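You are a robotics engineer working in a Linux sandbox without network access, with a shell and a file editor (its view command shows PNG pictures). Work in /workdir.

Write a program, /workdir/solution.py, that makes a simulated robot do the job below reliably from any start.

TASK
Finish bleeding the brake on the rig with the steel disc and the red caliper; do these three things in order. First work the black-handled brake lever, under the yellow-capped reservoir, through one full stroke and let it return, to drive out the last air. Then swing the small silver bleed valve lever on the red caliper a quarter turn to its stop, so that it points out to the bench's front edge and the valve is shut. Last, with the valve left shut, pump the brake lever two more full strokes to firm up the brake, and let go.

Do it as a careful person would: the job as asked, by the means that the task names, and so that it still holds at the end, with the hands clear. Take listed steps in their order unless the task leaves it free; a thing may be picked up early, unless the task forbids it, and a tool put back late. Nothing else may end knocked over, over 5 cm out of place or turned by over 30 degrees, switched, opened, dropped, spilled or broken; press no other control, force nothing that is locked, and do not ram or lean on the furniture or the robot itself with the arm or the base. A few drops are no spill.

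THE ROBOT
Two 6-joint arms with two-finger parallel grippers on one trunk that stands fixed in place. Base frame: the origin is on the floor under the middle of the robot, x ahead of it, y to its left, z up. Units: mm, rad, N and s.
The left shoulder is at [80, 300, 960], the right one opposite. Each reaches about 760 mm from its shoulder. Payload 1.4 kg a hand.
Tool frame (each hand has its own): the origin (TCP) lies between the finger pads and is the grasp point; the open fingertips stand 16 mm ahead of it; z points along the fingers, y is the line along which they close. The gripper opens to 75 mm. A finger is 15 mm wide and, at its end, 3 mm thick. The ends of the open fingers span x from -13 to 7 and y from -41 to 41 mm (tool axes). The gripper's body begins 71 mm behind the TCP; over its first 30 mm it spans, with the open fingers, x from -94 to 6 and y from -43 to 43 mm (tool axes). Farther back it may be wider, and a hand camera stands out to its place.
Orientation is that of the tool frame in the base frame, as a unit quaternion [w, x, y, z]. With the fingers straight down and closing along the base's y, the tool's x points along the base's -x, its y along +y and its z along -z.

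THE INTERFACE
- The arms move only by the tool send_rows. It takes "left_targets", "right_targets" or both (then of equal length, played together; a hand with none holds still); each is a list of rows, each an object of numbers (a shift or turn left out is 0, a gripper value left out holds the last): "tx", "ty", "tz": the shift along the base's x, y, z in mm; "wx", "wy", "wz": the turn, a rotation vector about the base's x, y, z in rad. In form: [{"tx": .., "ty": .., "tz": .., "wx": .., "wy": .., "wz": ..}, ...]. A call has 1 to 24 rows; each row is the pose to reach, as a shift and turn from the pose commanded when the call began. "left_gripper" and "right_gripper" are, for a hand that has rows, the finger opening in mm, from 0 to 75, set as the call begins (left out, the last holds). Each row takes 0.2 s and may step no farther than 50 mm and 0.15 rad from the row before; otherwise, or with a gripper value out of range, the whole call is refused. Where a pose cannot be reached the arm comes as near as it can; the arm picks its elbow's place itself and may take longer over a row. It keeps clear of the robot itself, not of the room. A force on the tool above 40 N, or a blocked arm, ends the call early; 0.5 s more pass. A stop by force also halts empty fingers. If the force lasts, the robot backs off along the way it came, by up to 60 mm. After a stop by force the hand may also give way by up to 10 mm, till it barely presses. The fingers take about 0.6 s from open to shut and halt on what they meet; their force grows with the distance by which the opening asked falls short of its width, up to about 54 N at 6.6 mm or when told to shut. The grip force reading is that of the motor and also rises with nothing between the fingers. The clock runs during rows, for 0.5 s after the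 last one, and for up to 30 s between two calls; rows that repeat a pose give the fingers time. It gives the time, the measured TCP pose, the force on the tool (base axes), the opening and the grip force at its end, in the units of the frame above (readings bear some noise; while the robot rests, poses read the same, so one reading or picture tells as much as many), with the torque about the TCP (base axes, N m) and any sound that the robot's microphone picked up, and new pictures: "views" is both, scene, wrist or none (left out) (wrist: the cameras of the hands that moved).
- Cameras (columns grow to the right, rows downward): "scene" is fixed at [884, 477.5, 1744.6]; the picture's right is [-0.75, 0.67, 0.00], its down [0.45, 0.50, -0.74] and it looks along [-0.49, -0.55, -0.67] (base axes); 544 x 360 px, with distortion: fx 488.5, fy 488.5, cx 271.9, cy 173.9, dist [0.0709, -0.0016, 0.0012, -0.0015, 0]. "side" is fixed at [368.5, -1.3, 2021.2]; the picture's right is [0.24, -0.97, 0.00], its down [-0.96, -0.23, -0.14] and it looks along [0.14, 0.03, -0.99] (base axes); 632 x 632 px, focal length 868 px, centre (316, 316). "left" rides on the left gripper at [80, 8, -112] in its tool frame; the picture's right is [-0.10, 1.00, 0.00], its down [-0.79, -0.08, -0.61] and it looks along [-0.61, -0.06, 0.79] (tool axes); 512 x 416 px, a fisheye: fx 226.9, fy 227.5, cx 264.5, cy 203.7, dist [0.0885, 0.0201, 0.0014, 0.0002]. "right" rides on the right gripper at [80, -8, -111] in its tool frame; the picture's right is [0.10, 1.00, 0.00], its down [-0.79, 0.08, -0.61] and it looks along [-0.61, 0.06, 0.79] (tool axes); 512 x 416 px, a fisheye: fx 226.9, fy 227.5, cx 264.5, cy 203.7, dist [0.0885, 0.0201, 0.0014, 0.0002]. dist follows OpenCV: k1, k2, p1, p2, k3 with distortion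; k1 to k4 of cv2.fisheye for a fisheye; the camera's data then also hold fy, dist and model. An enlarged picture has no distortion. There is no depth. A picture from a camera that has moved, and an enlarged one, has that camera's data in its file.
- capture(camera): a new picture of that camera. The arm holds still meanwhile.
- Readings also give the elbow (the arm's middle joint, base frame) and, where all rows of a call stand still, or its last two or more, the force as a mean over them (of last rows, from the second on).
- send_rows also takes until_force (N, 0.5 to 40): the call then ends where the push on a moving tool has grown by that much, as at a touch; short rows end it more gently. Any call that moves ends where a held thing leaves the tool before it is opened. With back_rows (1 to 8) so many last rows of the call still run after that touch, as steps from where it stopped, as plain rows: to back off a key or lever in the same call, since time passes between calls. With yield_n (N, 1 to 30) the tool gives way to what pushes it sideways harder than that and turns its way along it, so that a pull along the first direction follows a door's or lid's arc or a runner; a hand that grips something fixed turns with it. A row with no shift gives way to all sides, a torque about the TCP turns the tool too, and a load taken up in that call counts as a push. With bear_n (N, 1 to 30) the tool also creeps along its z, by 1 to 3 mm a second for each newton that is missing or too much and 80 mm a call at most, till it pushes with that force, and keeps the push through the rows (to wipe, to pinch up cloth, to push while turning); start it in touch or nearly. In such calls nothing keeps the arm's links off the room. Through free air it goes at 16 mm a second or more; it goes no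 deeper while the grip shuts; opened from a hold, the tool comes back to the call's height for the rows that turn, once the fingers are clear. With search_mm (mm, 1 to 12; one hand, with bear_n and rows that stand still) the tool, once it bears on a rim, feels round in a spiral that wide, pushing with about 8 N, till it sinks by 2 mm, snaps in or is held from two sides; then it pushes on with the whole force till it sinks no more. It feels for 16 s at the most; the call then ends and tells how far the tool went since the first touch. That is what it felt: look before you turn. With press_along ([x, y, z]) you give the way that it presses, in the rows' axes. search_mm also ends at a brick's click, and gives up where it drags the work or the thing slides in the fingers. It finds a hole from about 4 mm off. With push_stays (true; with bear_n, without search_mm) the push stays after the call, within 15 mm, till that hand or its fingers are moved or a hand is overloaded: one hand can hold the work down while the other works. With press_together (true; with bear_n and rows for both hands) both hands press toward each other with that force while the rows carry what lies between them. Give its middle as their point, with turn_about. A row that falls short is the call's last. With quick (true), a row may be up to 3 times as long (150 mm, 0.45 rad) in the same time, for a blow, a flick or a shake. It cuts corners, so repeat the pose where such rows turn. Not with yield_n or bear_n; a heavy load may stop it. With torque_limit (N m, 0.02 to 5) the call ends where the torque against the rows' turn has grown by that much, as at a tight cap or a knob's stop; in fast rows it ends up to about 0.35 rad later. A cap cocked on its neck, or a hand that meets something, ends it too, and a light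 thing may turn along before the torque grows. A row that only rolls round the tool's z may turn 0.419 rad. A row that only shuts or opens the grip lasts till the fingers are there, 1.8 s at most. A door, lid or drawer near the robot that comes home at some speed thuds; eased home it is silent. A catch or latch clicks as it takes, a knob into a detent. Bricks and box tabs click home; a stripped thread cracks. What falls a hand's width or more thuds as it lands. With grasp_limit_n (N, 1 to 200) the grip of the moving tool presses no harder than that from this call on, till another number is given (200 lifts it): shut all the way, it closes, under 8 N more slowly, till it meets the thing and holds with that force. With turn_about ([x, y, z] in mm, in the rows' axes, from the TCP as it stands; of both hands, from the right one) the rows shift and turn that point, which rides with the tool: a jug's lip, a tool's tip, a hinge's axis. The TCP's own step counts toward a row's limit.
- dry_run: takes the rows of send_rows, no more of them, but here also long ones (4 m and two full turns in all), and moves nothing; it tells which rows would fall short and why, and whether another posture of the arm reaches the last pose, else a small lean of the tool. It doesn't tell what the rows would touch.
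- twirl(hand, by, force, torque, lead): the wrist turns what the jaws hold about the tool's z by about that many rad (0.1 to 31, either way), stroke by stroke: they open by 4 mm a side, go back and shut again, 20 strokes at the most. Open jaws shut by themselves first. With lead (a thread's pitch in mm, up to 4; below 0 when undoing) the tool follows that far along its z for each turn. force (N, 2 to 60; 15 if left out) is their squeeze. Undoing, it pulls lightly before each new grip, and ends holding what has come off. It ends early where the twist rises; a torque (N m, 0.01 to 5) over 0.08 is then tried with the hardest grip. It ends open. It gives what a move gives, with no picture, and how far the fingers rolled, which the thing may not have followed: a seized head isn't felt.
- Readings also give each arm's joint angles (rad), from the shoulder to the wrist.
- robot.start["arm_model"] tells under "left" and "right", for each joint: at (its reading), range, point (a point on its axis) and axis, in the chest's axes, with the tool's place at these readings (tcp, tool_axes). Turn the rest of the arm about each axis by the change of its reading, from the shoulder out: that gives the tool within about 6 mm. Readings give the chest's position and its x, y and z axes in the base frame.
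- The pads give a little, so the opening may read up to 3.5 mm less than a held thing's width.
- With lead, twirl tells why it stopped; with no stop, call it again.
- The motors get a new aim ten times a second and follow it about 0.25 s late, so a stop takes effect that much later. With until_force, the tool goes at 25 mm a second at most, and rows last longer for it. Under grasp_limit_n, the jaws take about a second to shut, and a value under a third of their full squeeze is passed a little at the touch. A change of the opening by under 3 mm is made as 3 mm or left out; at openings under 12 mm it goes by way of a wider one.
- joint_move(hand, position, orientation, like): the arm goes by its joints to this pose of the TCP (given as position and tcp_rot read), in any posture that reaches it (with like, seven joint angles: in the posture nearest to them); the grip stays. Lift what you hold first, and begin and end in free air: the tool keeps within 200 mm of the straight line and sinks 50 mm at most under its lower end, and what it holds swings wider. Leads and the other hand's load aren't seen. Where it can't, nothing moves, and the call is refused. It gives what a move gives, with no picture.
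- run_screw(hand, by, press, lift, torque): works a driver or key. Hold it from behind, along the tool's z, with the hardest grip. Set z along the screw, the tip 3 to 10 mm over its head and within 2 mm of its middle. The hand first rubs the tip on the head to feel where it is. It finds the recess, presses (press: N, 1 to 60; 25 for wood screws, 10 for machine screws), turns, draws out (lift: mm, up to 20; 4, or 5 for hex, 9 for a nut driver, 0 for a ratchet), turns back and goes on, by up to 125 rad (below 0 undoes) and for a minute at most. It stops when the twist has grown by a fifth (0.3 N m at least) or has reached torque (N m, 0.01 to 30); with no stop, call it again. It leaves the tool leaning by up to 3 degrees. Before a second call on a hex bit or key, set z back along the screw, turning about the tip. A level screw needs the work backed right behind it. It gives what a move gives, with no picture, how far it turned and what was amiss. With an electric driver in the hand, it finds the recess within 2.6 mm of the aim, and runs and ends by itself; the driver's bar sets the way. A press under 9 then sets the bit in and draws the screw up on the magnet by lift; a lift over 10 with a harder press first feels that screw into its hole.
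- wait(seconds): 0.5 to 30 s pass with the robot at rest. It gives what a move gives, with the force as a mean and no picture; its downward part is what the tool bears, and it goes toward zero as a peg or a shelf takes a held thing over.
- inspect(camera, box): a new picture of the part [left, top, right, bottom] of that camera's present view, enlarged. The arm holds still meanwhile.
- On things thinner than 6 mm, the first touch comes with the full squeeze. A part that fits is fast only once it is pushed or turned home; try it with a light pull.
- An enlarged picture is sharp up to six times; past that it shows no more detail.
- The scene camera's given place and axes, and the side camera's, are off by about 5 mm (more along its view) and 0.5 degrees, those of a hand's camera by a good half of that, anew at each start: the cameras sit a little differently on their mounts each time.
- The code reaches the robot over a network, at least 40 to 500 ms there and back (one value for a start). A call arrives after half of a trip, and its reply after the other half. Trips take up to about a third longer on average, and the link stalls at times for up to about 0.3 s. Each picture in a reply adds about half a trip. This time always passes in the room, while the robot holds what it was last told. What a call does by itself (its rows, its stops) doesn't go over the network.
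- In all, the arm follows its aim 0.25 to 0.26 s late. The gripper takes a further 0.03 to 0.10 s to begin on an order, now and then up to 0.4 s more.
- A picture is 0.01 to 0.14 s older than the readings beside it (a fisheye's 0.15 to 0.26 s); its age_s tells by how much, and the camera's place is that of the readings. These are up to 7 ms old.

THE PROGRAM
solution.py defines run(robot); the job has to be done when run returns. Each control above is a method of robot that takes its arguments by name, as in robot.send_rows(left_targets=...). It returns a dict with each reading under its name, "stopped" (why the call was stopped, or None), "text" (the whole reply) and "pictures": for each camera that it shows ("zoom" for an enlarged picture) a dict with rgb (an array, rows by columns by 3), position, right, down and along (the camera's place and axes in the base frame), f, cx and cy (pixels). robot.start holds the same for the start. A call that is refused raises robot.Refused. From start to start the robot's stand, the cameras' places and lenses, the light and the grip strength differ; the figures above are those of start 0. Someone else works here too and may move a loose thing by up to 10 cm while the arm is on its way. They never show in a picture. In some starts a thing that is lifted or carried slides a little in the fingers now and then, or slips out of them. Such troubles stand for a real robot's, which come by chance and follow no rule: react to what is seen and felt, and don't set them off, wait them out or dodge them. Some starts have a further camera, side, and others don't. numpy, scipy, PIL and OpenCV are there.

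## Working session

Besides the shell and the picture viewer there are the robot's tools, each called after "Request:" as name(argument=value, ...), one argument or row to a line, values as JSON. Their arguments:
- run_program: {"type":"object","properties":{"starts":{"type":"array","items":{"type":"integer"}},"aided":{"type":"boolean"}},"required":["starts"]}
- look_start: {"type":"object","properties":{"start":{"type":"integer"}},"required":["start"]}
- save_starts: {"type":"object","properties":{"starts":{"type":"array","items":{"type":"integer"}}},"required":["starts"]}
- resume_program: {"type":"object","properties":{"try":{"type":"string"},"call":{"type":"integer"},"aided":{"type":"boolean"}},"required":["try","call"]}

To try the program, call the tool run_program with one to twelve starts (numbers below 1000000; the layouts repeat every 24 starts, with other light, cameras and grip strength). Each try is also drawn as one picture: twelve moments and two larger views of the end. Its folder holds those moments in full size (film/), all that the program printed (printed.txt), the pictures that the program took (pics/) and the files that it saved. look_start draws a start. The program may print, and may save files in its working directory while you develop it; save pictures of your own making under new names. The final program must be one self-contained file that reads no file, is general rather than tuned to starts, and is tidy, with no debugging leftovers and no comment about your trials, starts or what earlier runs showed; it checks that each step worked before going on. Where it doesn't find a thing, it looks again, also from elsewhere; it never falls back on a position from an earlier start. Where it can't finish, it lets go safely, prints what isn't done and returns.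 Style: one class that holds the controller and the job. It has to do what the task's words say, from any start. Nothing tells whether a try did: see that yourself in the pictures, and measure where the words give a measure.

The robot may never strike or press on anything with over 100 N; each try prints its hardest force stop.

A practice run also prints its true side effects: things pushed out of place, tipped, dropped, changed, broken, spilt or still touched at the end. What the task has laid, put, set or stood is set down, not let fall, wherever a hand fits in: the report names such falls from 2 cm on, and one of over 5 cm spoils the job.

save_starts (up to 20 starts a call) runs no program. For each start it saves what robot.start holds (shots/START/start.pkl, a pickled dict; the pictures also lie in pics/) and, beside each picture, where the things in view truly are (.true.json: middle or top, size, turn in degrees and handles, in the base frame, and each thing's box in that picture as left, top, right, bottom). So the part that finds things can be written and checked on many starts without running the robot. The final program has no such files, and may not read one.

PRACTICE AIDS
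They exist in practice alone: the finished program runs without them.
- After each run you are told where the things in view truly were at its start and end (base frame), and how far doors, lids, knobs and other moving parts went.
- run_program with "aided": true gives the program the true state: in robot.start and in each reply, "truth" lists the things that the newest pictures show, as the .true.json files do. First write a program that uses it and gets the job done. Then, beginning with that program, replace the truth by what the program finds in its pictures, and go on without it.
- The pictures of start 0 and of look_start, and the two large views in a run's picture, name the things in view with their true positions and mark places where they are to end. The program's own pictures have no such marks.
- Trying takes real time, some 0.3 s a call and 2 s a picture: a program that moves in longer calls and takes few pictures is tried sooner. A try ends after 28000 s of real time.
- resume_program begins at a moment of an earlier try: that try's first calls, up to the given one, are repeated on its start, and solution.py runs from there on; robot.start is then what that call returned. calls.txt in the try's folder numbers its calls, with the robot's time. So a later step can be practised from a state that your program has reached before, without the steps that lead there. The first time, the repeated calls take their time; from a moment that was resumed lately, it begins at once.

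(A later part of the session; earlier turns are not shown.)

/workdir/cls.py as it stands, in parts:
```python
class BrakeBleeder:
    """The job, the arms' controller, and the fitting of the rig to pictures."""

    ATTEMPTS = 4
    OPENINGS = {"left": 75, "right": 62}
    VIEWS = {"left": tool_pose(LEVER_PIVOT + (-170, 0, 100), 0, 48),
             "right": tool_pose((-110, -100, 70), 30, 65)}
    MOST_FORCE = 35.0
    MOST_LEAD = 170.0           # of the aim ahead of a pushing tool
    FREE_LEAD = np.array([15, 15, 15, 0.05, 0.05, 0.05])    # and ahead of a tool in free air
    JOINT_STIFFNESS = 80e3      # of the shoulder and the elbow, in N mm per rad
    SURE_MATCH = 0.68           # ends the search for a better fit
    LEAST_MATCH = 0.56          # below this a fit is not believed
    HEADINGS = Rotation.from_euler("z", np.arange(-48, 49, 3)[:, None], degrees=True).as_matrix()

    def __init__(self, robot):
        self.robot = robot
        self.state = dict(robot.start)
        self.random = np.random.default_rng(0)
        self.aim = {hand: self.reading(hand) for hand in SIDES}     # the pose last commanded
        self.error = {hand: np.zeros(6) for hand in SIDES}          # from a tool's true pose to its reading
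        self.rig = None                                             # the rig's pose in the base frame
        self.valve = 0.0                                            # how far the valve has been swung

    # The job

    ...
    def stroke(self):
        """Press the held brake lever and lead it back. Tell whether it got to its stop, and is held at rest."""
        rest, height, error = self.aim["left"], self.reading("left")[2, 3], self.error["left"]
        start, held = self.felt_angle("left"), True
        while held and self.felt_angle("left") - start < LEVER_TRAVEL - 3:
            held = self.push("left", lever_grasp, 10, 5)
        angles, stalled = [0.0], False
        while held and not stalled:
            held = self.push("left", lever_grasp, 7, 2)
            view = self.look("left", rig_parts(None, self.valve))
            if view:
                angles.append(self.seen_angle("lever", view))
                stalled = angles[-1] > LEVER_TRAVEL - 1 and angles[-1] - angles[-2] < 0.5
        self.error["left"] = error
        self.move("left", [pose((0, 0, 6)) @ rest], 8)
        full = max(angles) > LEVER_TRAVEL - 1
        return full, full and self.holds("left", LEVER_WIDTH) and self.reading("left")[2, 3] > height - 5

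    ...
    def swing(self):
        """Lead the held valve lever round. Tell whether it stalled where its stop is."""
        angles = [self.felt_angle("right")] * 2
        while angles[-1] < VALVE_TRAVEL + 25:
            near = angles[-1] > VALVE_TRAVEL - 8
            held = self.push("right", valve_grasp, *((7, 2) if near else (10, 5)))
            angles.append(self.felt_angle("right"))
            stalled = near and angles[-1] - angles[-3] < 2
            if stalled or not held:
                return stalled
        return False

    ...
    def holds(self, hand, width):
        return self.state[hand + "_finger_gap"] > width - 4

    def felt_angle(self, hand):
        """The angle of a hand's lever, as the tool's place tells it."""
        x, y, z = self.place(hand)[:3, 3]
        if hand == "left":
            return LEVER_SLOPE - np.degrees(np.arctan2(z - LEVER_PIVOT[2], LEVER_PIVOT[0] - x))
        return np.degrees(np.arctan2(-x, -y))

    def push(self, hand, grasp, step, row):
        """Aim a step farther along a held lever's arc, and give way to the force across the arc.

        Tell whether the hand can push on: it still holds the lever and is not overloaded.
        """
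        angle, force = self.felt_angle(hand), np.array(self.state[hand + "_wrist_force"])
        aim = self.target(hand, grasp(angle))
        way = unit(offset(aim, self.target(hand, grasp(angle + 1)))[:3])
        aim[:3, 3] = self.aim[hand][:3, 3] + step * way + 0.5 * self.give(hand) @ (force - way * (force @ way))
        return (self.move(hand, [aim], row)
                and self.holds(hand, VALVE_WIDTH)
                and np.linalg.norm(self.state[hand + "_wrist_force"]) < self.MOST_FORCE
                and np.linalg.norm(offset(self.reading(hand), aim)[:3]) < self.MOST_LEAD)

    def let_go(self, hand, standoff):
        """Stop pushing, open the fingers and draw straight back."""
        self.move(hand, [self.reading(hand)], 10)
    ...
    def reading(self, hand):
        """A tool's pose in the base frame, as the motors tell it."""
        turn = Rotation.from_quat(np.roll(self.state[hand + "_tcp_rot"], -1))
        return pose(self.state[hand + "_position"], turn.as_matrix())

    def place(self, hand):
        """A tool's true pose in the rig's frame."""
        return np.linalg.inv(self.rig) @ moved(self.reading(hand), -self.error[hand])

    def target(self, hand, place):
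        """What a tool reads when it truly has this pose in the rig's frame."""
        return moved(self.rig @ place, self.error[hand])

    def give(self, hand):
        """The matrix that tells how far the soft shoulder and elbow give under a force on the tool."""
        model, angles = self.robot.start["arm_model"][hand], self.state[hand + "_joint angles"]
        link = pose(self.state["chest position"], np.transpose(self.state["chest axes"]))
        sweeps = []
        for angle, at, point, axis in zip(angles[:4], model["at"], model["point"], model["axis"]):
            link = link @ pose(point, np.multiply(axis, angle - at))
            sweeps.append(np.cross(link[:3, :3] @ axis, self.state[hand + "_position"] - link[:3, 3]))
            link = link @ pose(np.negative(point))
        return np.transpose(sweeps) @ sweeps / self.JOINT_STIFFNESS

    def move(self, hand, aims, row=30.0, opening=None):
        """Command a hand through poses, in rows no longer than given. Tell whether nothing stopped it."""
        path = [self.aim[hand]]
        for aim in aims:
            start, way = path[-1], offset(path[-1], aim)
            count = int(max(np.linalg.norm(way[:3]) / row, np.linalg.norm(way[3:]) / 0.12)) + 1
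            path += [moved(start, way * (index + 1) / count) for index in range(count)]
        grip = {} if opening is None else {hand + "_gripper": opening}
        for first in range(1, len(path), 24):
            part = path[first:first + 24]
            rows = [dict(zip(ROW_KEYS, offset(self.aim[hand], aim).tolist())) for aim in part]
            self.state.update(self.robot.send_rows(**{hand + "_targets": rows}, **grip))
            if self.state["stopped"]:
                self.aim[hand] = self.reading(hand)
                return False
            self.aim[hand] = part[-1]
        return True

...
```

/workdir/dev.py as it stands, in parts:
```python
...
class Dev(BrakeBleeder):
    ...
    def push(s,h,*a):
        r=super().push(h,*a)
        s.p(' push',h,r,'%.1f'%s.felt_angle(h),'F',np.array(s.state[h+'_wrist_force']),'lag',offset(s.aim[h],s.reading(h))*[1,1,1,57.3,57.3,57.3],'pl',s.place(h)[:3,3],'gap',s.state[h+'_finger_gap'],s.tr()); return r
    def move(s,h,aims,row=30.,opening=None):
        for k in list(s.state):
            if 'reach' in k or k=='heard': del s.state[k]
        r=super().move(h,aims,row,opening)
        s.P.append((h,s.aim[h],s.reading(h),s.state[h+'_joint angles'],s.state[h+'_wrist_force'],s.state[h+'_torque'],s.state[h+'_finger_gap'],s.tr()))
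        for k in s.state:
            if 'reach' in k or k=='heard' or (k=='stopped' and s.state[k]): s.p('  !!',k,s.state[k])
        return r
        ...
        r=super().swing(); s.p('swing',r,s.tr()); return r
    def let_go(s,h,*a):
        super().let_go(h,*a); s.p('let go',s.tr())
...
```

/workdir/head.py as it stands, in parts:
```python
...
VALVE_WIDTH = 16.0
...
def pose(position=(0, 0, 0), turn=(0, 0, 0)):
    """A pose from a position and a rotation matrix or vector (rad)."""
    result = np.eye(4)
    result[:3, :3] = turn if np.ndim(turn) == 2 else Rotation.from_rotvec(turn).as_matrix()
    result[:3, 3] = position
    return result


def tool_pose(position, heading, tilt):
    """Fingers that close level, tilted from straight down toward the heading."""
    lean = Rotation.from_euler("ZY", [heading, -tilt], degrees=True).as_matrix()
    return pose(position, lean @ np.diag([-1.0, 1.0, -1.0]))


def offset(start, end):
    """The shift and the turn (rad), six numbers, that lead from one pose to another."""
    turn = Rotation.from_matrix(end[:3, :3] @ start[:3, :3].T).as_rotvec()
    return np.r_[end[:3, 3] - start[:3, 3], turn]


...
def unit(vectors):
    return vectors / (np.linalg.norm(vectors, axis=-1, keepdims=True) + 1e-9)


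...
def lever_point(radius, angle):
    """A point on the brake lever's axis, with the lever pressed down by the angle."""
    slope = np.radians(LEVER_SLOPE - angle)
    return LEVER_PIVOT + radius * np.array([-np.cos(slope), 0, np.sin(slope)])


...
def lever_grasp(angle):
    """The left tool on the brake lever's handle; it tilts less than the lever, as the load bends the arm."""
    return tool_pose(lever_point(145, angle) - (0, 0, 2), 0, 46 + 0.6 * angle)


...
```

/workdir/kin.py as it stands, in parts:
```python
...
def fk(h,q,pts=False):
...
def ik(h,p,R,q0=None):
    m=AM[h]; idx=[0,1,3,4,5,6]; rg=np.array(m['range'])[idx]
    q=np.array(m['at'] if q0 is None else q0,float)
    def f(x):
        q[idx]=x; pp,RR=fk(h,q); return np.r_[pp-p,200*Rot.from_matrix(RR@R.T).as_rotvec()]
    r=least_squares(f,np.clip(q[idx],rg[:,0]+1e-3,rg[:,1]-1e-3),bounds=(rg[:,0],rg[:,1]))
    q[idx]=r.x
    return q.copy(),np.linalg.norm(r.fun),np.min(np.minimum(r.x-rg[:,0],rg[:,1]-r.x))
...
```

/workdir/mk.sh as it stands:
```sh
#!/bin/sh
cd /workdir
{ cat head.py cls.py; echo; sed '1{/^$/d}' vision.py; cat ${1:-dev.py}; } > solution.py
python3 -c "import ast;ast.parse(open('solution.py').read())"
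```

```bash
cd /workdir && python3 summ.py 010; cat > stiff.py <<'E'
import pickle,sys,numpy as np
from kin import *
np.set_printoptions(precision=2,suppress=True,linewidth=200)
P=pickle.load(open(sys.argv[1]+'/moves.pkl','rb'))
idx=[0,1,3,4,5,6]
def J(h,q):
    p0,R0=fk(h,q); out=[]
    for i in idx:
        q2=np.array(q,float); q2[i]+=1e-4; p,R=fk(h,q2)
        out.append(np.r_[p-p0,Rot.from_matrix(R@R0.T).as_rotvec()]/1e-4)
    return np.array(out).T
for H in ('left','right'):
  rows=[]
  for h,aim,rd,q,F,T,gap,tr in P:
    if h!=H or gap>35: continue
    if np.allclose(aim,rd): continue
    qa,e,m=ik(h,aim[:3,3],aim[:3,:3],q); qr,_,_=ik(h,rd[:3,3],rd[:3,:3],q)
    tau=J(h,q).T@np.r_[F,np.array(T)*1000]/1000
    dq=(qr-qa)[idx]
    rows.append((dq,tau))
    if len(rows)<22: print(H[0],np.degrees(dq),tau,np.array(F),np.array(T),tr)
  dq,tau=map(np.array,zip(*rows))
  for j in range(6):
    k,b=np.polyfit(dq[:,j],tau[:,j],1); print(H,j,'K %.1f b %.2f res %.2f'%(k,b,np.std(tau[:,j]-k*dq[:,j]-b)))
E
python3 stiff.py runs/010_start3
```

```text
== runs/010_start3 The brake is bled and its valve is shut.
   t0 sight True 0.87 [ 647.4  -62.6 1086.7    0.     0.    -0. ]
   t61   !! stopped stopped in row 9 (left hand): the force on the tool passed its limit at 40 N (the readings are from after the stop); the commanded po
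   t68 stroke (T, T) n 16 Fmax 34 felt 22.9 22.4 24.3 5.6 gap 22.0 seen 19.3/18.7 20.2/19.7 22.6/22.0 4.8/5.0 back 0.0
   t95 take right True 24.5 58.5 [-12.6 -69.8  -1.7] L -0.0 V 82.1 G -0.0
   t119 swing T n 18 Fmax 22 felt 86.2/3.7 89.3/0.3 90.0/-0.0 90.5/-0.0 gap 17.5 seen 0.3/-0.0 1.4/90.0 back 
   t186 stroke (T, T) n 15 Fmax 36 felt 21.3 23.8 23.1 24.7 gap 22.0 seen 89.5/-0.0 20.2/19.7 21.4/20.8 22.6/22.0 back -0.0
   t217   !! stopped stopped in row 7 (left hand): the force on the tool passed its limit at 40 N (the readings are from after the stop); the commanded p
   t223 stroke (T, T) n 16 Fmax 32 felt 22.7 25.1 24.4 4.7 gap 22.0 seen 21.2/20.7 22.6/21.9 3.6/3.6 back 0.0
   l.83 l.86 l.82 l.71 l.70 thud l.70 l.69 l.83 r.78 r.77 r.70 r.81 l.81 l.85 l.84 l.71 l.70 thud l.70 l.70 thud l.69 l.73 l.84 0.6/-0.0 t229
l [ 0.08  0.29 -0.63  0.3  -1.28 -0.  ] [ 0.53 -0.04 -0.52 -0.42 -0.19  0.03] [ 1.4 -1.7  0.9] [ 0.05  0.07 -0.01] L -0.0 V 90.0 G -0.0
l [ 0.05 -0.11 -1.59  0.29 -0.8   0.06] [ 0.18 -1.7  -2.56 -1.3   0.04  0.09] [ 3.4 -1.8  6. ] [0.1  0.31 0.11] L 0.1 V 90.0 G -0.0
l [-0.07 -0.83 -1.59 -0.44 -0.58 -0.27] [ 0.42 -2.8  -3.31 -1.4   0.02  0.04] [ 1.9 -1.8  8.2] [0.13 0.29 0.07] L 1.3 V 90.0 G -0.0
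l [-0.26 -1.04 -2.14 -0.46 -0.69 -0.7 ] [-0.14 -3.29 -3.34 -1.19  0.21 -0.08] [0.6 0.2 8.7] [ 0.09  0.26 -0.03] L 2.8 V 90.0 G -0.0
l [-0.31 -1.66 -2.27 -0.93 -0.49 -0.71] [ 0.25 -3.39 -3.85 -1.52  0.09 -0.09] [ 1.5 -1.   9.5] [ 0.17  0.31 -0.04] L 3.8 V 90.0 G -0.0
l [-0.15 -2.32 -2.17 -1.65  0.06 -0.85] [-0.31 -3.83 -3.52 -1.13  0.06 -0.19] [-0.7  1.9  9.4] [-0.09  0.29 -0.38] L 4.9 V 90.0 G -0.0
l [-0.16 -2.66 -2.64 -1.68 -0.02 -0.88] [ 0.11 -4.94 -4.46 -1.43  0.29 -0.09] [-2.4  0.5 11.9] [0.13 0.22 0.02] L 6.1 V 90.0 G -0.0
l [-0.26 -3.19 -2.56 -2.35  0.15 -1.1 ] [-0.08 -5.27 -4.59 -1.45  0.32 -0.18] [-3.1  1.5 12.4] [ 0.11  0.2  -0.11] L 7.6 V 90.0 G -0.0
l [-0.32 -3.46 -3.08 -2.32  0.14 -1.37] [ 0.36 -5.39 -3.89 -0.92  0.23 -0.12] [-6.7  1.5 11.9] [ 0.08  0.21 -0.06] L 8.9 V 90.0 G -0.0
l [-0.17 -3.92 -2.93 -3.11  0.66 -1.73] [-0.04 -6.67 -4.77 -1.24  0.48 -0.27] [-8.2  3.2 14.6] [ 0.13  0.17 -0.15] L 10.9 V 90.0 G -0.0
l [-0.15 -4.3  -3.3  -3.32  0.85 -1.88] [ 0.06 -6.43 -4.29 -1.08  0.33 -0.37] [-9.1  3.8 13.9] [ 0.11  0.18 -0.37] L 12.5 V 90.0 G -0.0
l [ 0.17 -4.55 -3.32 -4.13  1.42 -2.02] [ 0.06 -6.79 -4.32 -1.15  0.42 -0.37] [-10.6   4.2  14.7] [ 0.12  0.21 -0.33] L 14.3 V 90.0 G -0.0
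l [ 0.32 -5.03 -3.38 -4.88  1.68 -1.98] [ 0.53 -7.5  -4.51 -1.43  0.37 -0.36] [-13.3   3.9  15.9] [ 0.15  0.08 -0.32] L 16.2 V 90.0 G -0.0
l [ 0.26 -5.52 -3.35 -5.84  1.38 -2.41] [ 1.03 -7.87 -4.07 -1.38  0.45 -0.42] [-17.1   3.5  16.7] [ 0.32  0.1  -0.12] L 18.7 V 90.0 G -0.0
l [ 0.35 -6.77 -2.8  -8.07  1.77 -2.72] [-0.12 -8.61 -2.94 -1.05  0.83 -0.68] [-22.3   9.2  16.7] [ 0.2  -0.17 -0.61] L 19.7 V 90.0 G -0.0
l [ 0.81 -7.59 -3.44 -8.92  2.35 -2.87] [  1.24 -10.06  -3.97  -1.89   0.64  -0.6 ] [-25.8   6.3  20.8] [ 0.37 -0.04 -0.3 ] L 22.0 V 90.0 G -0.0
l [ 0.11  1.38 -0.45  0.97 -1.56 -0.82] [ 1.11 -4.05 -1.82  0.34  0.02  0.37] [-8.5 -1.   6.9] [ 0.   -0.25  0.46] L 0.0 V 90.0 G -0.0
l [ 0.01  1.54 -1.79  2.25 -0.38 -0.41] [ 0.41 -4.25 -0.68  1.54  0.31  0.3 ] [-12.9   2.    5.8] [-0.01 -0.33  0.51] L 1.8 V 90.0 G -0.0
l [ 0.03  0.17  0.18 -0.17 -0.82  0.15] [ 0.17 -0.48  0.19  0.35  0.01  0.  ] [-2.6  0.4  0. ] [-0.01 -0.16  0.02] L -0.0 V -0.0 G -0.0
l [-0.16  0.47 -1.62  0.52 -0.95  0.28] [ 0.53 -1.75 -2.6  -1.32 -0.    0.17] [ 3.  -2.8  6.1] [0.16 0.27 0.23] L -0.0 V -0.0 G -0.0
l [-0.27 -0.03 -1.95  0.12 -1.03 -0.25] [-0.1  -2.46 -2.92 -1.26 -0.04  0.05] [ 2.4 -0.3  7.2] [-0.12  0.33 -0.11] L 1.2 V -0.0 G -0.0
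left 0 K 48.1 b 0.37 res 0.33
left 1 K 55.8 b -2.65 res 1.12
left 2 K 70.0 b -0.50 res 0.63
left 3 K 8.5 b -0.71 res 0.66
left 4 K 12.3 b 0.19 res 0.11
left 5 K 12.6 b 0.10 res 0.11
r [-1.16 -0.96  1.47 -1.04 -5.48  0.22] [-1.07 -0.57  0.34  0.35 -1.64 -0.07] [-4.5 -5.6 -0.1] [ 0.04 -0.02  1.45] L -0.0 V 82.1 G -0.0
r [-0.41 -0.04  0.56 -2.18 -6.4  -0.35] [-1.84 -0.5  -1.88 -1.03  0.18 -0.5 ] [ 9.6 -2.9  3.3] [-0.13  0.11  1.4 ] L -0.0 V 77.0 G -0.0
r [-0.5   1.1   0.41 -2.4  -6.34 -0.54] [-1.71  0.61 -1.1  -0.8   0.12 -0.57] [ 9.1 -2.9  1. ] [-0.06  0.    1.44] L -0.0 V 71.6 G -0.0
r [-0.48  1.44  0.21 -2.54 -4.07 -0.07] [-1.71  0.82 -1.54 -1.06  0.51 -0.51] [12.1 -1.8  1.4] [0.21 0.04 1.32] L -0.0 V 68.8 G -0.0
r [-0.95  1.66  0.48 -2.93 -2.03  0.16] [-2.26  1.79 -0.75 -0.75  0.67 -0.43] [11.2 -2.6 -0.7] [ 0.38 -0.01  1.09] L -0.0 V 65.7 G -0.0
r [-1.34  1.59  0.23 -3.1  -0.17  0.29] [-2.3   1.75 -1.16 -0.87  0.86 -0.3 ] [13. -2.  0.] [0.51 0.11 1.04] L -0.0 V 62.8 G -0.0
r [-2.05  1.56  0.38 -3.49  1.46  0.09] [-2.85  1.97 -0.93 -0.76  0.93 -0.34] [12.4 -3.  -0.7] [0.47 0.05 0.97] L -0.0 V 59.9 G -0.0
r [-2.7   1.76 -0.54 -2.43  2.14 -0.61] [-3.58  2.3  -1.01 -0.8   1.17 -0.41] [13.9 -3.8 -1.1] [0.46 0.02 0.97] L -0.0 V 55.5 G -0.0
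r [-3.2   1.29 -0.27 -2.72  3.28 -1.18] [-5.04  2.92 -0.23 -0.43  1.28 -0.43] [12.8 -6.8 -3. ] [ 0.57 -0.15  1.  ] L -0.0 V 49.2 G -0.0
r [-3.43  0.73 -0.58 -2.68  4.01 -2.21] [-4.87  0.43 -1.83 -0.91  1.25 -0.54] [11.1 -6.5  1.5] [0.04 0.04 0.73] L -0.0 V 41.9 G -0.0
r [-3.69  1.14 -0.32 -2.89  4.38 -2.61] [-4.82  0.91 -1.64 -0.82  1.16 -0.56] [12.3 -5.9  0.8] [0.01 0.02 0.74] L -0.0 V 34.5 G -0.0
r [-3.9   1.33 -0.24 -2.82  4.9  -2.83] [-5.36  1.25 -2.14 -1.01  1.12 -0.54] [16.4 -5.3  1.2] [-0.02  0.16  0.8 ] L -0.0 V 26.8 G -0.0
r [-4.31  1.3   0.33 -3.11  4.49 -3.22] [-6.18  3.18  0.6   0.25  1.07 -0.6 ] [13.5 -7.9 -3.7] [-0.01 -0.03  0.85] L -0.0 V 19.5 G -0.0
r [-4.78  0.34 -0.24 -2.75  3.1  -4.3 ] [-6.75  1.64 -0.81 -0.18  0.98 -0.83] [15.1 -8.2  0. ] [-0.34  0.28  0.86] L -0.0 V 13.4 G -0.0
r [-4.76 -0.11  0.42 -3.25  2.66 -4.87] [-6.38  1.03 -0.2   0.11  0.81 -0.85] [11.  -9.2  0. ] [-0.37  0.25  0.92] L -0.0 V 8.1 G -0.0
r [-4.56 -0.51  0.45 -2.64  2.25 -4.69] [-6.71  0.43 -0.73 -0.13  0.75 -0.83] [11.8 -9.3  1.2] [-0.35  0.29  0.88] L -0.0 V 3.7 G -0.0
r [-4.08 -0.72  0.97 -2.38  2.37 -4.01] [-6.02  0.09  0.68  0.44  0.98 -0.78] [  4.4 -11.2  -0.4] [-0.22  0.09  0.88] L -0.0 V 0.3 G -0.0
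r [-4.54 -1.71  1.66 -1.72  1.12 -3.92] [-6.61 -2.12  0.85  0.21  0.77 -0.66] [ -2.5 -18.   -0.1] [ 0.3  -0.54  2.25] L -0.0 V -0.0 G -0.0
r [-5.14 -2.12  1.63 -0.4   1.59 -3.79] [-8.34 -2.57  1.05  0.44  1.29 -0.92] [ -2.9 -21.7   0.3] [ 0.23 -0.48  2.37] L -0.0 V -0.0 G -0.0
r [-0.55 -0.23  0.61 -0.81 -0.47 -1.45] [-0.21 -1.78 -0.59 -0.45 -0.76 -0.04] [-2.3 -4.3  1.4] [ 0.27 -0.38  1.53] L -0.0 V -0.0 G -0.0
right 0 K 75.8 b -0.49 res 0.54
right 1 K 64.8 b 0.18 res 0.82
right 2 K 60.3 b -1.05 res 0.64
right 3 K 15.6 b 0.25 res 0.48
right 4 K 8.1 b 0.58 res 0.51
right 5 K 5.9 b -0.33 res 0.14
```

```bash
cd /workdir && cp cls.py cls_v1.py && cp head.py head_v1.py && python3 - <<'E'
c=open('cls.py').read()
a=c.index("    def push(self"); b=c.index("    def let_go")
c=c[:a]+'''    def push(self, hand, grasp, step, row):
        """Push a held lever a step along its arc, and give way to the force across the arc.

        Tell whether the hand can push on: it still holds the lever and is not overloaded.
        """
        angle, start = self.felt_angle(hand), self.reading(hand)
        here, ahead = self.target(hand, grasp(angle)), self.target(hand, grasp(angle + 1))
        way, force = unit(offset(here, ahead)[:3]), np.array(self.state[hand + "_wrist_force"])
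        self.effort += way * step / self.GIVE + 0.3 * (force - way * (force @ way))
        if not self.move(hand, [self.bend(hand, self.effort) @ pose(start[:3, 3], here[:3, :3])], row):
            return False
        self.effort -= way * (offset(start, self.reading(hand))[:3] @ way) / self.GIVE
        load = np.linalg.norm([self.effort, self.state[hand + "_wrist_force"]], axis=1).max()
        return self.holds(hand, VALVE_WIDTH) and load < self.MOST_FORCE

'''+c[b:]
a=c.index("    def give(self"); b=c.index("    def move(self")
c=c[:a]+'''    def bend(self, hand, force):
        """The move from a tool's pose to the aim at which the soft joints push with a force."""
        model, tool = self.robot.start["arm_model"][hand], self.state[hand + "_position"]
        turns = np.subtract(self.state[hand + "_joint angles"], model["at"])
        link = bent = pose(self.state["chest position"], np.transpose(self.state["chest axes"]))
        for turn, point, axis, stiffness in zip(turns, np.array(model["point"]), np.array(model["axis"]), self.STIFFNESS):
            torque = np.cross(tool - (link @ pose(point))[:3, 3], force) @ link[:3, :3] @ axis
            link = link @ pose(point, axis * turn) @ pose(-point)
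            bent = bent @ pose(point, axis * (turn + torque / stiffness)) @ pose(-point)
        return bent @ np.linalg.inv(link)

'''+c[b:]
c=c.replace('''    MOST_LEAD = 170.0           # of the aim ahead of a pushing tool
    FREE_LEAD = np.array([15, 15, 15, 0.05, 0.05, 0.05])    # and ahead of a tool in free air
    JOINT_STIFFNESS = 80e3      # of the shoulder and the elbow, in N mm per rad
''','''    FREE_LEAD = np.array([15, 15, 15, 0.05, 0.05, 0.05])    # of the aim ahead of a tool in free air, at most
    STIFFNESS = [80e3] * 4 + [10e3] * 3                     # of the joints, in N mm per rad
    GIVE = 6.0                  # of a pushing tool, roughly, in mm per N
''')
c=c.replace('''        self.valve = 0.0                                            # how far the valve has been swung
''','''        self.valve = 0.0                                            # how far the valve has been swung
        self.effort = np.zeros(3)                                   # the force asked of the pushing arm
''')
c=c.replace('''        start, held = self.felt_angle("left"), True
''','''        start, held, self.effort = self.felt_angle("left"), True, np.zeros(3)
''')
c=c.replace('''        angles = [self.felt_angle("right")] * 2
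''','''        angles, self.effort = [self.felt_angle("right")] * 2, np.zeros(3)
''')
open('cls.py','w').write(c)
h=open('head.py').read()
h=h.replace('''    """The left tool on the brake lever's handle; it tilts less than the lever, as the load bends the arm."""
    return tool_pose(lever_point(145, angle) - (0, 0, 2), 0, 46 + 0.6 * angle)''','''    """The left tool on the brake lever's handle, tilting along with it."""
    return tool_pose(lever_point(145, angle) - (0, 0, 2), 0, 46 + 0.8 * angle)''')
open('head.py','w').write(h)
d=open('dev.py').read()
d=d.replace("'lag',offset","'E',s.effort,'tilt %.0f'%np.degrees(np.arccos(-s.place(h)[2,2])),'lag',offset")
open('dev.py','w').write(d)
E
./mk.sh; python3 - <<'E'
import sys; sys.path.insert(0,'/workdir')
import pickle,numpy as np,solution as S
np.set_printoptions(precision=1,suppress=True,linewidth=200)
class R: start=pickle.load(open('/workdir/shots/0/start.pkl','rb'))
b=S.BrakeBleeder(R)
P=pickle.load(open('/workdir/runs/010_start3/moves.pkl','rb'))
for h,aim,rd,q,F,T,gap,tr in P:
    if gap<35 and not np.allclose(aim,rd):
        b.state[h+'_position']=rd[:3,3]; b.state[h+'_joint angles']=q
        k=[1,1,1,57.3,57.3,57.3]
        print(h[0],S.offset(rd,aim)*k,S.offset(rd,b.bend(h,-np.array(F))@rd)*k, S.offset(rd,b.bend(h,np.array([0,0,-15.]))@rd)*k if h=='left' else '')
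E
```

```text
l [ 0.   4.5 -0.8  0.8 -0.3  1. ] [ -8.5  10.2 -10.    2.3   2.9   0.9] [-49.9  14.6 -79.8   6.5  20.   -1.1]
l [ -1.8   3.6 -10.7   1.1   1.1   0.6] [-32.8  15.8 -44.    5.2  11.8  -0. ] [-51.4  15.5 -82.8   6.8  20.5  -1.1]
l [ -3.3   2.4 -17.9   1.2   2.5   0.5] [-34.8  18.1 -54.6   6.   13.5   0.2] [-53.2  16.4 -85.4   7.1  20.9  -1.2]
l [ -5.1   1.6 -23.5   1.3   3.2   0.7] [-31.6   8.1 -56.    4.4  12.9  -1.1] [-55.1  17.6 -88.2   7.5  21.3  -1.3]
l [ -6.2   1.1 -30.5   1.6   4.4   0.5] [-38.9  16.2 -64.9   6.3  15.3  -0.5] [-56.4  18.4 -91.5   7.8  21.8  -1.3]
l [ -7.3   1.2 -36.9   1.7   5.7   0.3] [-30.4   0.5 -60.5   3.4  13.   -2.3] [-57.6  19.4 -94.4   8.3  22.1  -1.4]
l [ -8.6   1.9 -43.    2.1   6.4   0.4] [-35.6  11.7 -75.    5.8  15.7  -1. ] [-58.9  20.1 -97.3   8.5  22.5  -1.4]
l [-10.2   1.1 -48.4   2.3   7.5   0.2] [-36.5   7.8 -78.6   5.4  16.2  -1.8] [ -60.    21.  -100.4    8.9   22.9   -1.5]
l [-11.9   1.3 -54.2   2.4   8.2   0.3] [-23.5   7.  -69.1   4.5  12.8  -1. ] [ -60.8   21.7 -102.8    9.2   23.2   -1.5]
l [-13.5   1.4 -59.2   2.4   9.3   0.2] [-32.7   3.1 -85.5   4.8  16.2  -2.5] [ -61.3   22.6 -105.7    9.6   23.5   -1.5]
l [-15.4   1.9 -65.5   2.6  10.2   0. ] [-28.8  -0.6 -80.7   4.   14.9  -3. ] [ -61.8   23.2 -108.4    9.9   23.8   -1.5]
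l [-17.6   3.7 -70.4   2.7  11.2  -0.1] [-30.7  -0.4 -85.6   4.3  15.7  -3.3] [ -62.3   24.2 -111.6   10.3   24.1   -1.5]
l [-19.6   5.2 -77.1   3.2  12.4  -0.3] [-32.1   4.8 -92.4   5.4  16.8  -2.7] [ -62.6   25.1 -115.4   10.8   24.4   -1.5]
l [-22.    6.5 -83.6   3.6  13.6  -0.1] [-29.7  10.  -94.7   6.2  17.   -1.7] [ -62.1   25.7 -119.    11.3   24.7   -1.3]
l [-25.4   7.6 -95.3   4.5  16.3  -0.2] [-22.  -19.1 -80.6   1.7  13.9  -7. ] [ -61.7   26.2 -120.1   11.6   24.8   -1.3]
l [ -30.1   11.6 -108.6    5.1   18.5   -0.3] [ -36.2    6.7 -112.7    6.7   20.6   -3.5] [ -60.7   26.5 -122.7   11.9   25.    -1.1]
l [ 0.5  4.8 10.  -0.3 -2.1  1.8] [ 16.9   9.5 -19.4   1.9   0.    2.4] [-48.5  13.8 -76.4   6.1  19.3  -1. ]
l [ 0.6  0.7  4.8 -0.8 -1.9  0.6] [40.7 -8.4  3.1 -2.6 -7.2  1.4] [-47.3  13.4 -73.4   5.9  18.8  -1. ]
r [12.7  4.1 -5.2 -1.4  0.3 -4.2] [ 2.  16.8  2.7 -0.3 -2.5  0.6] 
r [12.5 -4.8 -5.4 -1.2  1.9 -5.9] [-42.2  31.4 -21.2   2.6  10.9  10.6] 
r [ 8.8 -3.9  4.1 -1.1  1.3 -5.8] [-39.8  30.7  -5.2   2.6   7.2  10.5] 
r [ 2.2 -1.5  6.6 -0.8  0.9 -3.5] [-48.3  32.   -8.8   3.2   9.7  12.1] 
r [-4.8  5.7 10.4 -0.5  0.6 -1. ] [-45.9  34.9   4.9   3.1   6.   12.3] 
r [-10.9  12.    7.9  -0.3   1.    1.2] [-50.5  36.4  -2.2   3.3   8.1  13.1] 
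r [-17.5  21.1   7.9   0.1   1.5   3.5] [-49.8  40.4   2.1   3.1   6.6  13.5] 
r [-22.5  28.3   5.7   0.5   1.7   4.7] [-55.5  48.    3.2   3.4   6.6  15.3] 
r [-25.8  35.4   1.6   0.9   2.7   6.3] [-56.6  61.7  20.1   3.6   2.1  17.4] 
r [-27.4  39.9  -7.1   1.4   4.1   7.2] [-50.8  57.6 -24.1   2.1   8.8  14.8] 
r [-29.   43.4  -2.9   1.9   3.7   7.8] [-47.   58.7 -20.6   2.    7.5  14.4] 
r [-29.8  46.9  -0.8   2.3   3.2   8.5] [-49.9  62.2 -31.6   1.2   9.2  14.8] 
r [-29.   50.3   2.3   2.7   2.7   8.4] [-39.7  73.6  32.1   5.   -2.4  15.8] 
r [-27.7  52.3 -10.1   3.1   3.6   7.5] [-42.1  74.7 -12.6   1.9   4.3  15.6] 
r [-25.2  52.5 -10.7   3.4   3.5   7. ] [-34.6  73.9  -6.6   2.3   2.5  14.8] 
r [-22.2  50.3 -11.6   3.3   2.8   6.4] [-35.1  73.2 -20.4   1.    4.4  14.4] 
r [-18.2  47.1  -8.4   3.    2.    6. ] [-25.8  78.    6.    4.4  -0.5  15.3] 
r [-16.6  50.3  -9.8   3.    1.5   5.3] [-33.6 114.6  14.2   8.3  -2.3  23.2] 
r [-17.7  58.3  -9.7   3.4   0.7   6.3] [-43.3 137.7  12.6   9.9  -2.   28. ] 
r [-1.6  5.2 -0.2  1.1  0.2 -0.1] [ -3.2  26.  -10.4   1.1   1.    5.4] 
l [ 0.2  2.8  2.3  0.6 -0.4  0.5] [10.4 -2.3  7.4 -1.  -2.7  0.4] [-50.1  14.7 -79.9   6.5  20.   -1.1]
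l [-2.6  2.9 -6.   1.   0.3  0.4] [-32.   21.2 -43.5   6.1  11.7   0.8] [-51.1  15.3 -81.8   6.7  20.3  -1.1]
l [ -4.1   2.4 -13.    1.2   1.5   0.7] [-32.8   9.  -48.6   4.3  12.3  -1. ] [-52.4  16.2 -83.7   7.   20.6  -1.2]
l [ -5.3   1.4 -19.1   1.4   2.6   0.5] [-35.1  16.  -56.3   5.8  13.6  -0.2] [-54.6  17.2 -87.    7.4  21.1  -1.3]
l [ -6.4   1.  -25.5   1.4   3.4   0.5] [-44.7  11.8 -68.1   5.8  16.7  -1.5] [-55.9  18.1 -89.9   7.7  21.5  -1.3]
l [ -7.2   1.2 -31.8   1.4   4.3   0.4] [-20.   -4.3 -50.    1.9   9.9  -2.3] [-57.4  19.1 -92.6   8.1  21.9  -1.4]
l [ -8.5   1.6 -37.2   1.8   5.7   0.2] [-30.6   7.9 -66.    4.7  13.7  -1.2] [-58.9  19.9 -96.3   8.4  22.4  -1.4]
l [-10.4   0.8 -43.4   1.9   6.5   0.2] [-31.4  12.5 -71.1   5.7  14.5  -0.6] [-59.7  20.5 -99.    8.7  22.8  -1.5]
l [-11.3   2.1 -49.4   2.1   7.3   0.3] [-32.7   5.  -79.4   4.8  15.5  -2.1] [ -60.7   21.7 -101.9    9.1   23.1   -1.5]
l [-12.5   2.3 -55.    2.1   8.3   0.3] [-29.9  10.4 -79.3   5.6  15.   -1. ] [ -61.3   22.4 -104.2    9.4   23.3   -1.5]
l [-15.2   0.5 -60.4   2.2   9.4   0.1] [-38.   14.1 -96.5   6.8  18.4  -1.2] [ -62.1   23.  -107.4    9.7   23.7   -1.5]
l [-17.8   0.6 -65.5   2.3  10.2  -0. ] [-29.9   1.  -85.6   4.3  15.6  -3. ] [ -62.4   23.9 -110.    10.1   23.9   -1.5]
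l [-19.7   2.4 -71.8   2.4  11.5  -0.2] [-35.1   0.6 -94.6   5.   17.5  -3.8] [ -62.7   25.1 -114.    10.7   24.3   -1.5]
l [-21.6   4.1 -78.7   2.6  12.6  -0.2] [ -36.2    4.2 -100.9    5.8   18.6   -3.5] [ -62.1   25.7 -117.3   11.2   24.5   -1.4]
l [-25.1   5.1 -90.2   3.3  15.1  -0.4] [ -35.6   -5.  -102.5    4.6   18.7   -5.5] [ -61.5   26.1 -118.3   11.5   24.5   -1.4]
l [ -30.1    8.3 -105.5    4.    17.8   -0.7] [ -38.2    8.1 -117.9    7.    21.6   -3.6] [ -60.3   26.5 -122.1   12.    24.9   -1.2]
l [ 0.1  3.   8.6  1.3 -1.2 -0.5] [ 37.3 -16.8  54.9  -6.3 -14.    0.2] [-49.2  14.3 -78.4   6.4  19.7  -1.1]
l [-3.   4.8  1.7  1.7 -0.5 -0.2] [-40.4  26.3 -40.4   7.   12.7   0.9] [-50.6  15.1 -80.7   6.7  20.1  -1.1]
l [-4.8  3.1 -9.2  1.9  1.2 -0. ] [-31.3  16.4 -44.    5.3  11.5   0.2] [-52.   16.  -83.5   7.   20.6  -1.2]
l [ -6.2   2.  -16.3   2.    2.2   0. ] [-37.   14.5 -53.3   5.5  13.6  -0.5] [-53.2  16.7 -85.5   7.2  20.9  -1.2]
l [ -6.9   1.2 -22.1   2.    3.3   0. ] [-32.1   0.8 -52.    3.1  12.4  -2.2] [-55.1  17.7 -88.3   7.6  21.3  -1.3]
l [ -8.    2.3 -27.5   2.    3.9   0. ] [-33.7  15.8 -61.4   5.9  13.9  -0.2] [-57.   18.6 -91.5   7.9  21.8  -1.4]
l [ -9.    1.4 -33.6   2.1   4.8   0. ] [-37.4  14.3 -73.1   6.2  15.9  -0.7] [-58.1  19.6 -94.4   8.2  22.1  -1.4]
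l [-10.5   0.8 -39.9   2.1   5.8  -0.1] [-33.    9.1 -71.6   5.2  14.8  -1.3] [-59.2  20.5 -97.2   8.6  22.5  -1.5]
l [-11.7   0.7 -45.9   2.1   7.   -0.2] [-28.2   0.6 -68.7   3.7  13.5  -2.4] [ -60.    21.3 -100.2    9.    22.8   -1.5]
l [-13.3   0.6 -51.4   2.2   8.   -0.3] [-32.    8.4 -77.8   5.3  15.2  -1.5] [ -60.9   21.9 -103.1    9.2   23.2   -1.5]
l [-14.6   0.8 -57.1   2.2   8.8  -0.3] [-37.5   8.6 -88.9   5.9  17.3  -2. ] [ -61.6   22.7 -105.7    9.6   23.5   -1.6]
l [-16.5   1.1 -62.1   2.2   9.5  -0.3] [-28.8   1.4 -82.4   4.2  15.   -2.7] [ -62.2   23.5 -108.2    9.9   23.7   -1.6]
l [-18.6   2.6 -67.5   2.3  10.8  -0.2] [-36.4   6.7 -94.    5.8  17.6  -2.6] [ -62.9   24.6 -112.2   10.5   24.1   -1.5]
l [-20.2   3.4 -75.4   2.8  12.5  -0.3] [-33.5   3.2 -95.2   5.4  17.4  -3.3] [ -62.3   25.4 -116.6   11.    24.5   -1.4]
l [-22.5   5.2 -83.9   3.2  13.9  -0.2] [ -35.2   10.  -103.6    6.8   19.    -2.4] [ -61.6   26.1 -120.1   11.5   24.8   -1.3]
l [-26.4   8.2 -97.7   4.   16.3  -0.2] [ -31.8   -3.  -102.5    4.8   18.4   -5. ] [ -61.3   26.4 -121.    11.7   24.8   -1.2]
l [-0.1  3.5 18.3 -0.6 -3.   1.1] [ 31.6 -10.5  14.5  -3.1  -7.2   0.6] [-47.9  13.7 -75.5   6.1  19.2  -1. ]
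l [ 0.7  0.2  4.7 -0.4 -1.7  0.6] [ 16.3   3.4 -32.1   1.4   1.8   1.4] [-46.5  13.1 -72.6   5.8  18.6  -0.9]
```

Request:
run_program(
  starts=[3,1],
  aided=true,
)

```text
start 3: the program ran to its end; ended at 167 s after 126 calls; force stops 0; side effects: none; picture: runs/011_start3/film.png
truly, at the start (base frame, mm): brake lever middle [544.0, 165.0, 1066.0], turned to -0.0 degrees (shut 0.0, open 22.0); bleed valve lever middle [650.0, -108.0, 1090.0], turned to 90.0 degrees (shut 0.0, open 90.0); sleeved wire middle [480.0, 350.0, 863.0], turned 90.0 degrees; tarnished points cover middle [530.0, 430.0, 873.0], turned 90.0 degrees; crankcase cover middle [570.0, -370.0, 875.0], turned 90.0 degrees; brake fluid cup middle [650.0, 270.0, 895.0], turned 90.0 degrees; cordless heat gun middle [689.0, 428.0, 890.0], turned 90.0 degrees; rubber mallet middle [750.0, -360.0, 889.0], turned 90.0 degrees; brake bleeding rig gauge needle middle [627.0, 27.0, 913.0], turned to -0.0 degrees (shut 0.0, open 270.0); heat gun switch middle [762.0, 390.0, 943.0], turned to -0.0 degrees (shut 0.0, open 56.0); bolt middle [606.0, 611.0, 866.0], turned -147.0 degrees; brake fluid reservoir middle [685.0, 115.0, 1085.0], slid to -0.0 (shut 0.0, open 0.0); drill drawer middle [600.0, 600.0, 724.0], slid to 0.0 (shut 0.0, open 340.0); brake fluid reservoir cap middle [685.0, 115.0, 1120.0], turned 90.0 degrees; polishing mop middle [650.0, 611.0, 1040.0], turned to 0.0 degrees (shut 0.0, open 360.0)
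truly, at the end (base frame, mm): brake lever middle [544.0, 165.0, 1066.0], turned to -0.0 degrees (shut 0.0, open 22.0); bleed valve lever middle [650.0, -108.0, 1090.0], turned to 90.0 degrees (shut 0.0, open 90.0); brake fluid reservoir cap middle [685.0, 115.0, 1120.0], turned 90.0 degrees; brake fluid reservoir middle [685.0, 115.0, 1085.0], slid to -0.0 (shut 0.0, open 0.0); brake bleeding rig gauge needle middle [627.0, 27.0, 913.0], turned to -0.0 degrees (shut 0.0, open 270.0); sleeved wire middle [480.0, 350.0, 863.0], turned 90.0 degrees; brake fluid cup middle [650.0, 270.0, 895.0], turned 90.0 degrees; air box lid middle [632.0, -535.0, 1201.0], turned to -0.0 degrees (shut 0.0, open 100.0); locating dowel middle [570.0, -370.0, 894.0], slid to 0.0 (shut 0.0, open 10.0); tarnished points cover middle [530.0, 430.0, 873.0], turned 90.0 degrees; crankcase cover middle [570.0, -370.0, 875.0], turned 90.0 degrees; engine throttle middle [611.0, -630.0, 1168.0], turned to -0.0 degrees (shut 0.0, open 56.0); cordless heat gun middle [689.0, 428.0, 890.0], turned 90.0 degrees; heat gun switch middle [762.0, 390.0, 943.0], turned to -0.0 degrees (shut 0.0, open 56.0)
truly, parts that move: brake lever turns from 0 (shut) to 22 (open) degrees: -0 at the start, -0 to 12.9 on the way, -0 at the end; bleed valve lever turns from 0 (shut) to 90 (open) degrees: 90 at the start, 90 to 90 on the way, 90 at the end; brake bleeding rig gauge needle turns from 0 (shut) to 270 (open) degrees: -0 at the start, -0 to -0 on the way, -0 at the end; heat gun switch turns from 0 (shut) to 56 (open) degrees: -0 at the start, -0 to -0 on the way, -0 at the end; brake fluid reservoir slides from 0 (shut) to 0 (open) mm: -0 at the start, -0 to -0 on the way, -0 at the end; drill drawer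 slides from 0 (shut) to 340 (open) mm: 0 at the start, 0 to 0 on the way, 0 at the end; polishing mop turns from 0 (shut) to 360 (open) degrees: 0 at the start, 0 to 0 on the way, 0 at the end; air box lid turns from 0 (shut) to 100 (open) degrees: -0 at the start, -0 to -0 on the way, -0 at the end
Not done: work the brake lever through one stroke; shut the bleed valve; pump the brake lever twice more (the brake lever does not go through its stroke).

start 1: the program ran to its end; ended at 155 s after 128 calls; force stops 0; side effects: none; picture: runs/011_start1/film.png
truly, at the start (base frame, mm): brake lever middle [544.0, 65.0, 1066.0], turned to -0.0 degrees (shut 0.0, open 22.0); bleed valve lever middle [650.0, -208.0, 1090.0], turned to 90.0 degrees (shut 0.0, open 90.0); sleeved wire middle [480.0, 250.0, 863.0], turned 90.0 degrees; tarnished points cover middle [530.0, 330.0, 873.0], turned 90.0 degrees; locating dowel middle [570.0, -470.0, 894.0], slid to 0.0 (shut 0.0, open 10.0); crankcase cover middle [570.0, -470.0, 875.0], turned 90.0 degrees; brake fluid cup middle [650.0, 170.0, 895.0], turned 90.0 degrees; bolt middle [606.0, 511.0, 866.0], turned -147.0 degrees; cordless heat gun middle [689.0, 328.0, 890.0], turned 90.0 degrees; brake bleeding rig gauge needle middle [627.0, -73.0, 913.0], turned to -0.0 degrees (shut 0.0, open 270.0); drill drawer middle [600.0, 500.0, 724.0], slid to 0.0 (shut 0.0, open 340.0); rubber mallet middle [750.0, -460.0, 889.0], turned 90.0 degrees; polishing mop middle [650.0, 511.0, 1040.0], turned to 0.0 degrees (shut 0.0, open 360.0); heat gun switch middle [762.0, 290.0, 943.0], turned to -0.0 degrees (shut 0.0, open 56.0); polisher switch middle [567.0, 700.0, 898.0], turned to -0.0 degrees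 (shut 0.0, open 56.0); brake fluid reservoir middle [685.0, 15.0, 1085.0], slid to -0.0 (shut 0.0, open 0.0)
truly, at the end (base frame, mm): brake lever middle [544.0, 65.0, 1066.0], turned to -0.0 degrees (shut 0.0, open 22.0); bleed valve lever middle [650.0, -208.0, 1090.0], turned to 90.0 degrees (shut 0.0, open 90.0); brake fluid reservoir cap middle [685.0, 15.0, 1120.0], turned 90.0 degrees; brake fluid reservoir middle [685.0, 15.0, 1085.0], slid to -0.0 (shut 0.0, open 0.0); brake bleeding rig gauge needle middle [627.0, -73.0, 913.0], turned to -0.0 degrees (shut 0.0, open 270.0); sleeved wire middle [480.0, 250.0, 863.0], turned 90.0 degrees; brake fluid cup middle [650.0, 170.0, 895.0], turned 90.0 degrees; tarnished points cover middle [530.0, 330.0, 873.0], turned 90.0 degrees; locating dowel middle [570.0, -470.0, 894.0], slid to 0.0 (shut 0.0, open 10.0); crankcase cover middle [570.0, -470.0, 875.0], turned 90.0 degrees; cordless heat gun middle [689.0, 328.0, 890.0], turned 90.0 degrees; heat gun switch middle [762.0, 290.0, 943.0], turned to -0.0 degrees (shut 0.0, open 56.0); air box lid middle [632.0, -635.0, 1201.0], turned to -0.0 degrees (shut 0.0, open 100.0)
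truly, parts that move: brake lever turns from 0 (shut) to 22 (open) degrees: -0 at the start, -0 to 13.4 on the way, -0 at the end; bleed valve lever turns from 0 (shut) to 90 (open) degrees: 90 at the start, 90 to 90 on the way, 90 at the end; locating dowel slides from 0 (shut) to 10 (open) mm: 0 at the start, 0 to 0 on the way, 0 at the end; brake bleeding rig gauge needle turns from 0 (shut) to 270 (open) degrees: -0 at the start, -0 to -0 on the way, -0 at the end; drill drawer slides from 0 (shut) to 340 (open) mm: 0 at the start, 0 to 0 on the way, 0 at the end; polishing mop turns from 0 (shut) to 360 (open) degrees: 0 at the start, 0 to 0 on the way, 0 at the end; heat gun switch turns from 0 (shut) to 56 (open) degrees: -0 at the start, -0 to -0 on the way, -0 at the end; polisher switch turns from 0 (shut) to 56 (open) degrees: -0 at the start, -0 to -0 on the way, -0 at the end
Not done: work the brake lever through one stroke; shut the bleed valve; pump the brake lever twice more (the brake lever does not go through its stroke).
```

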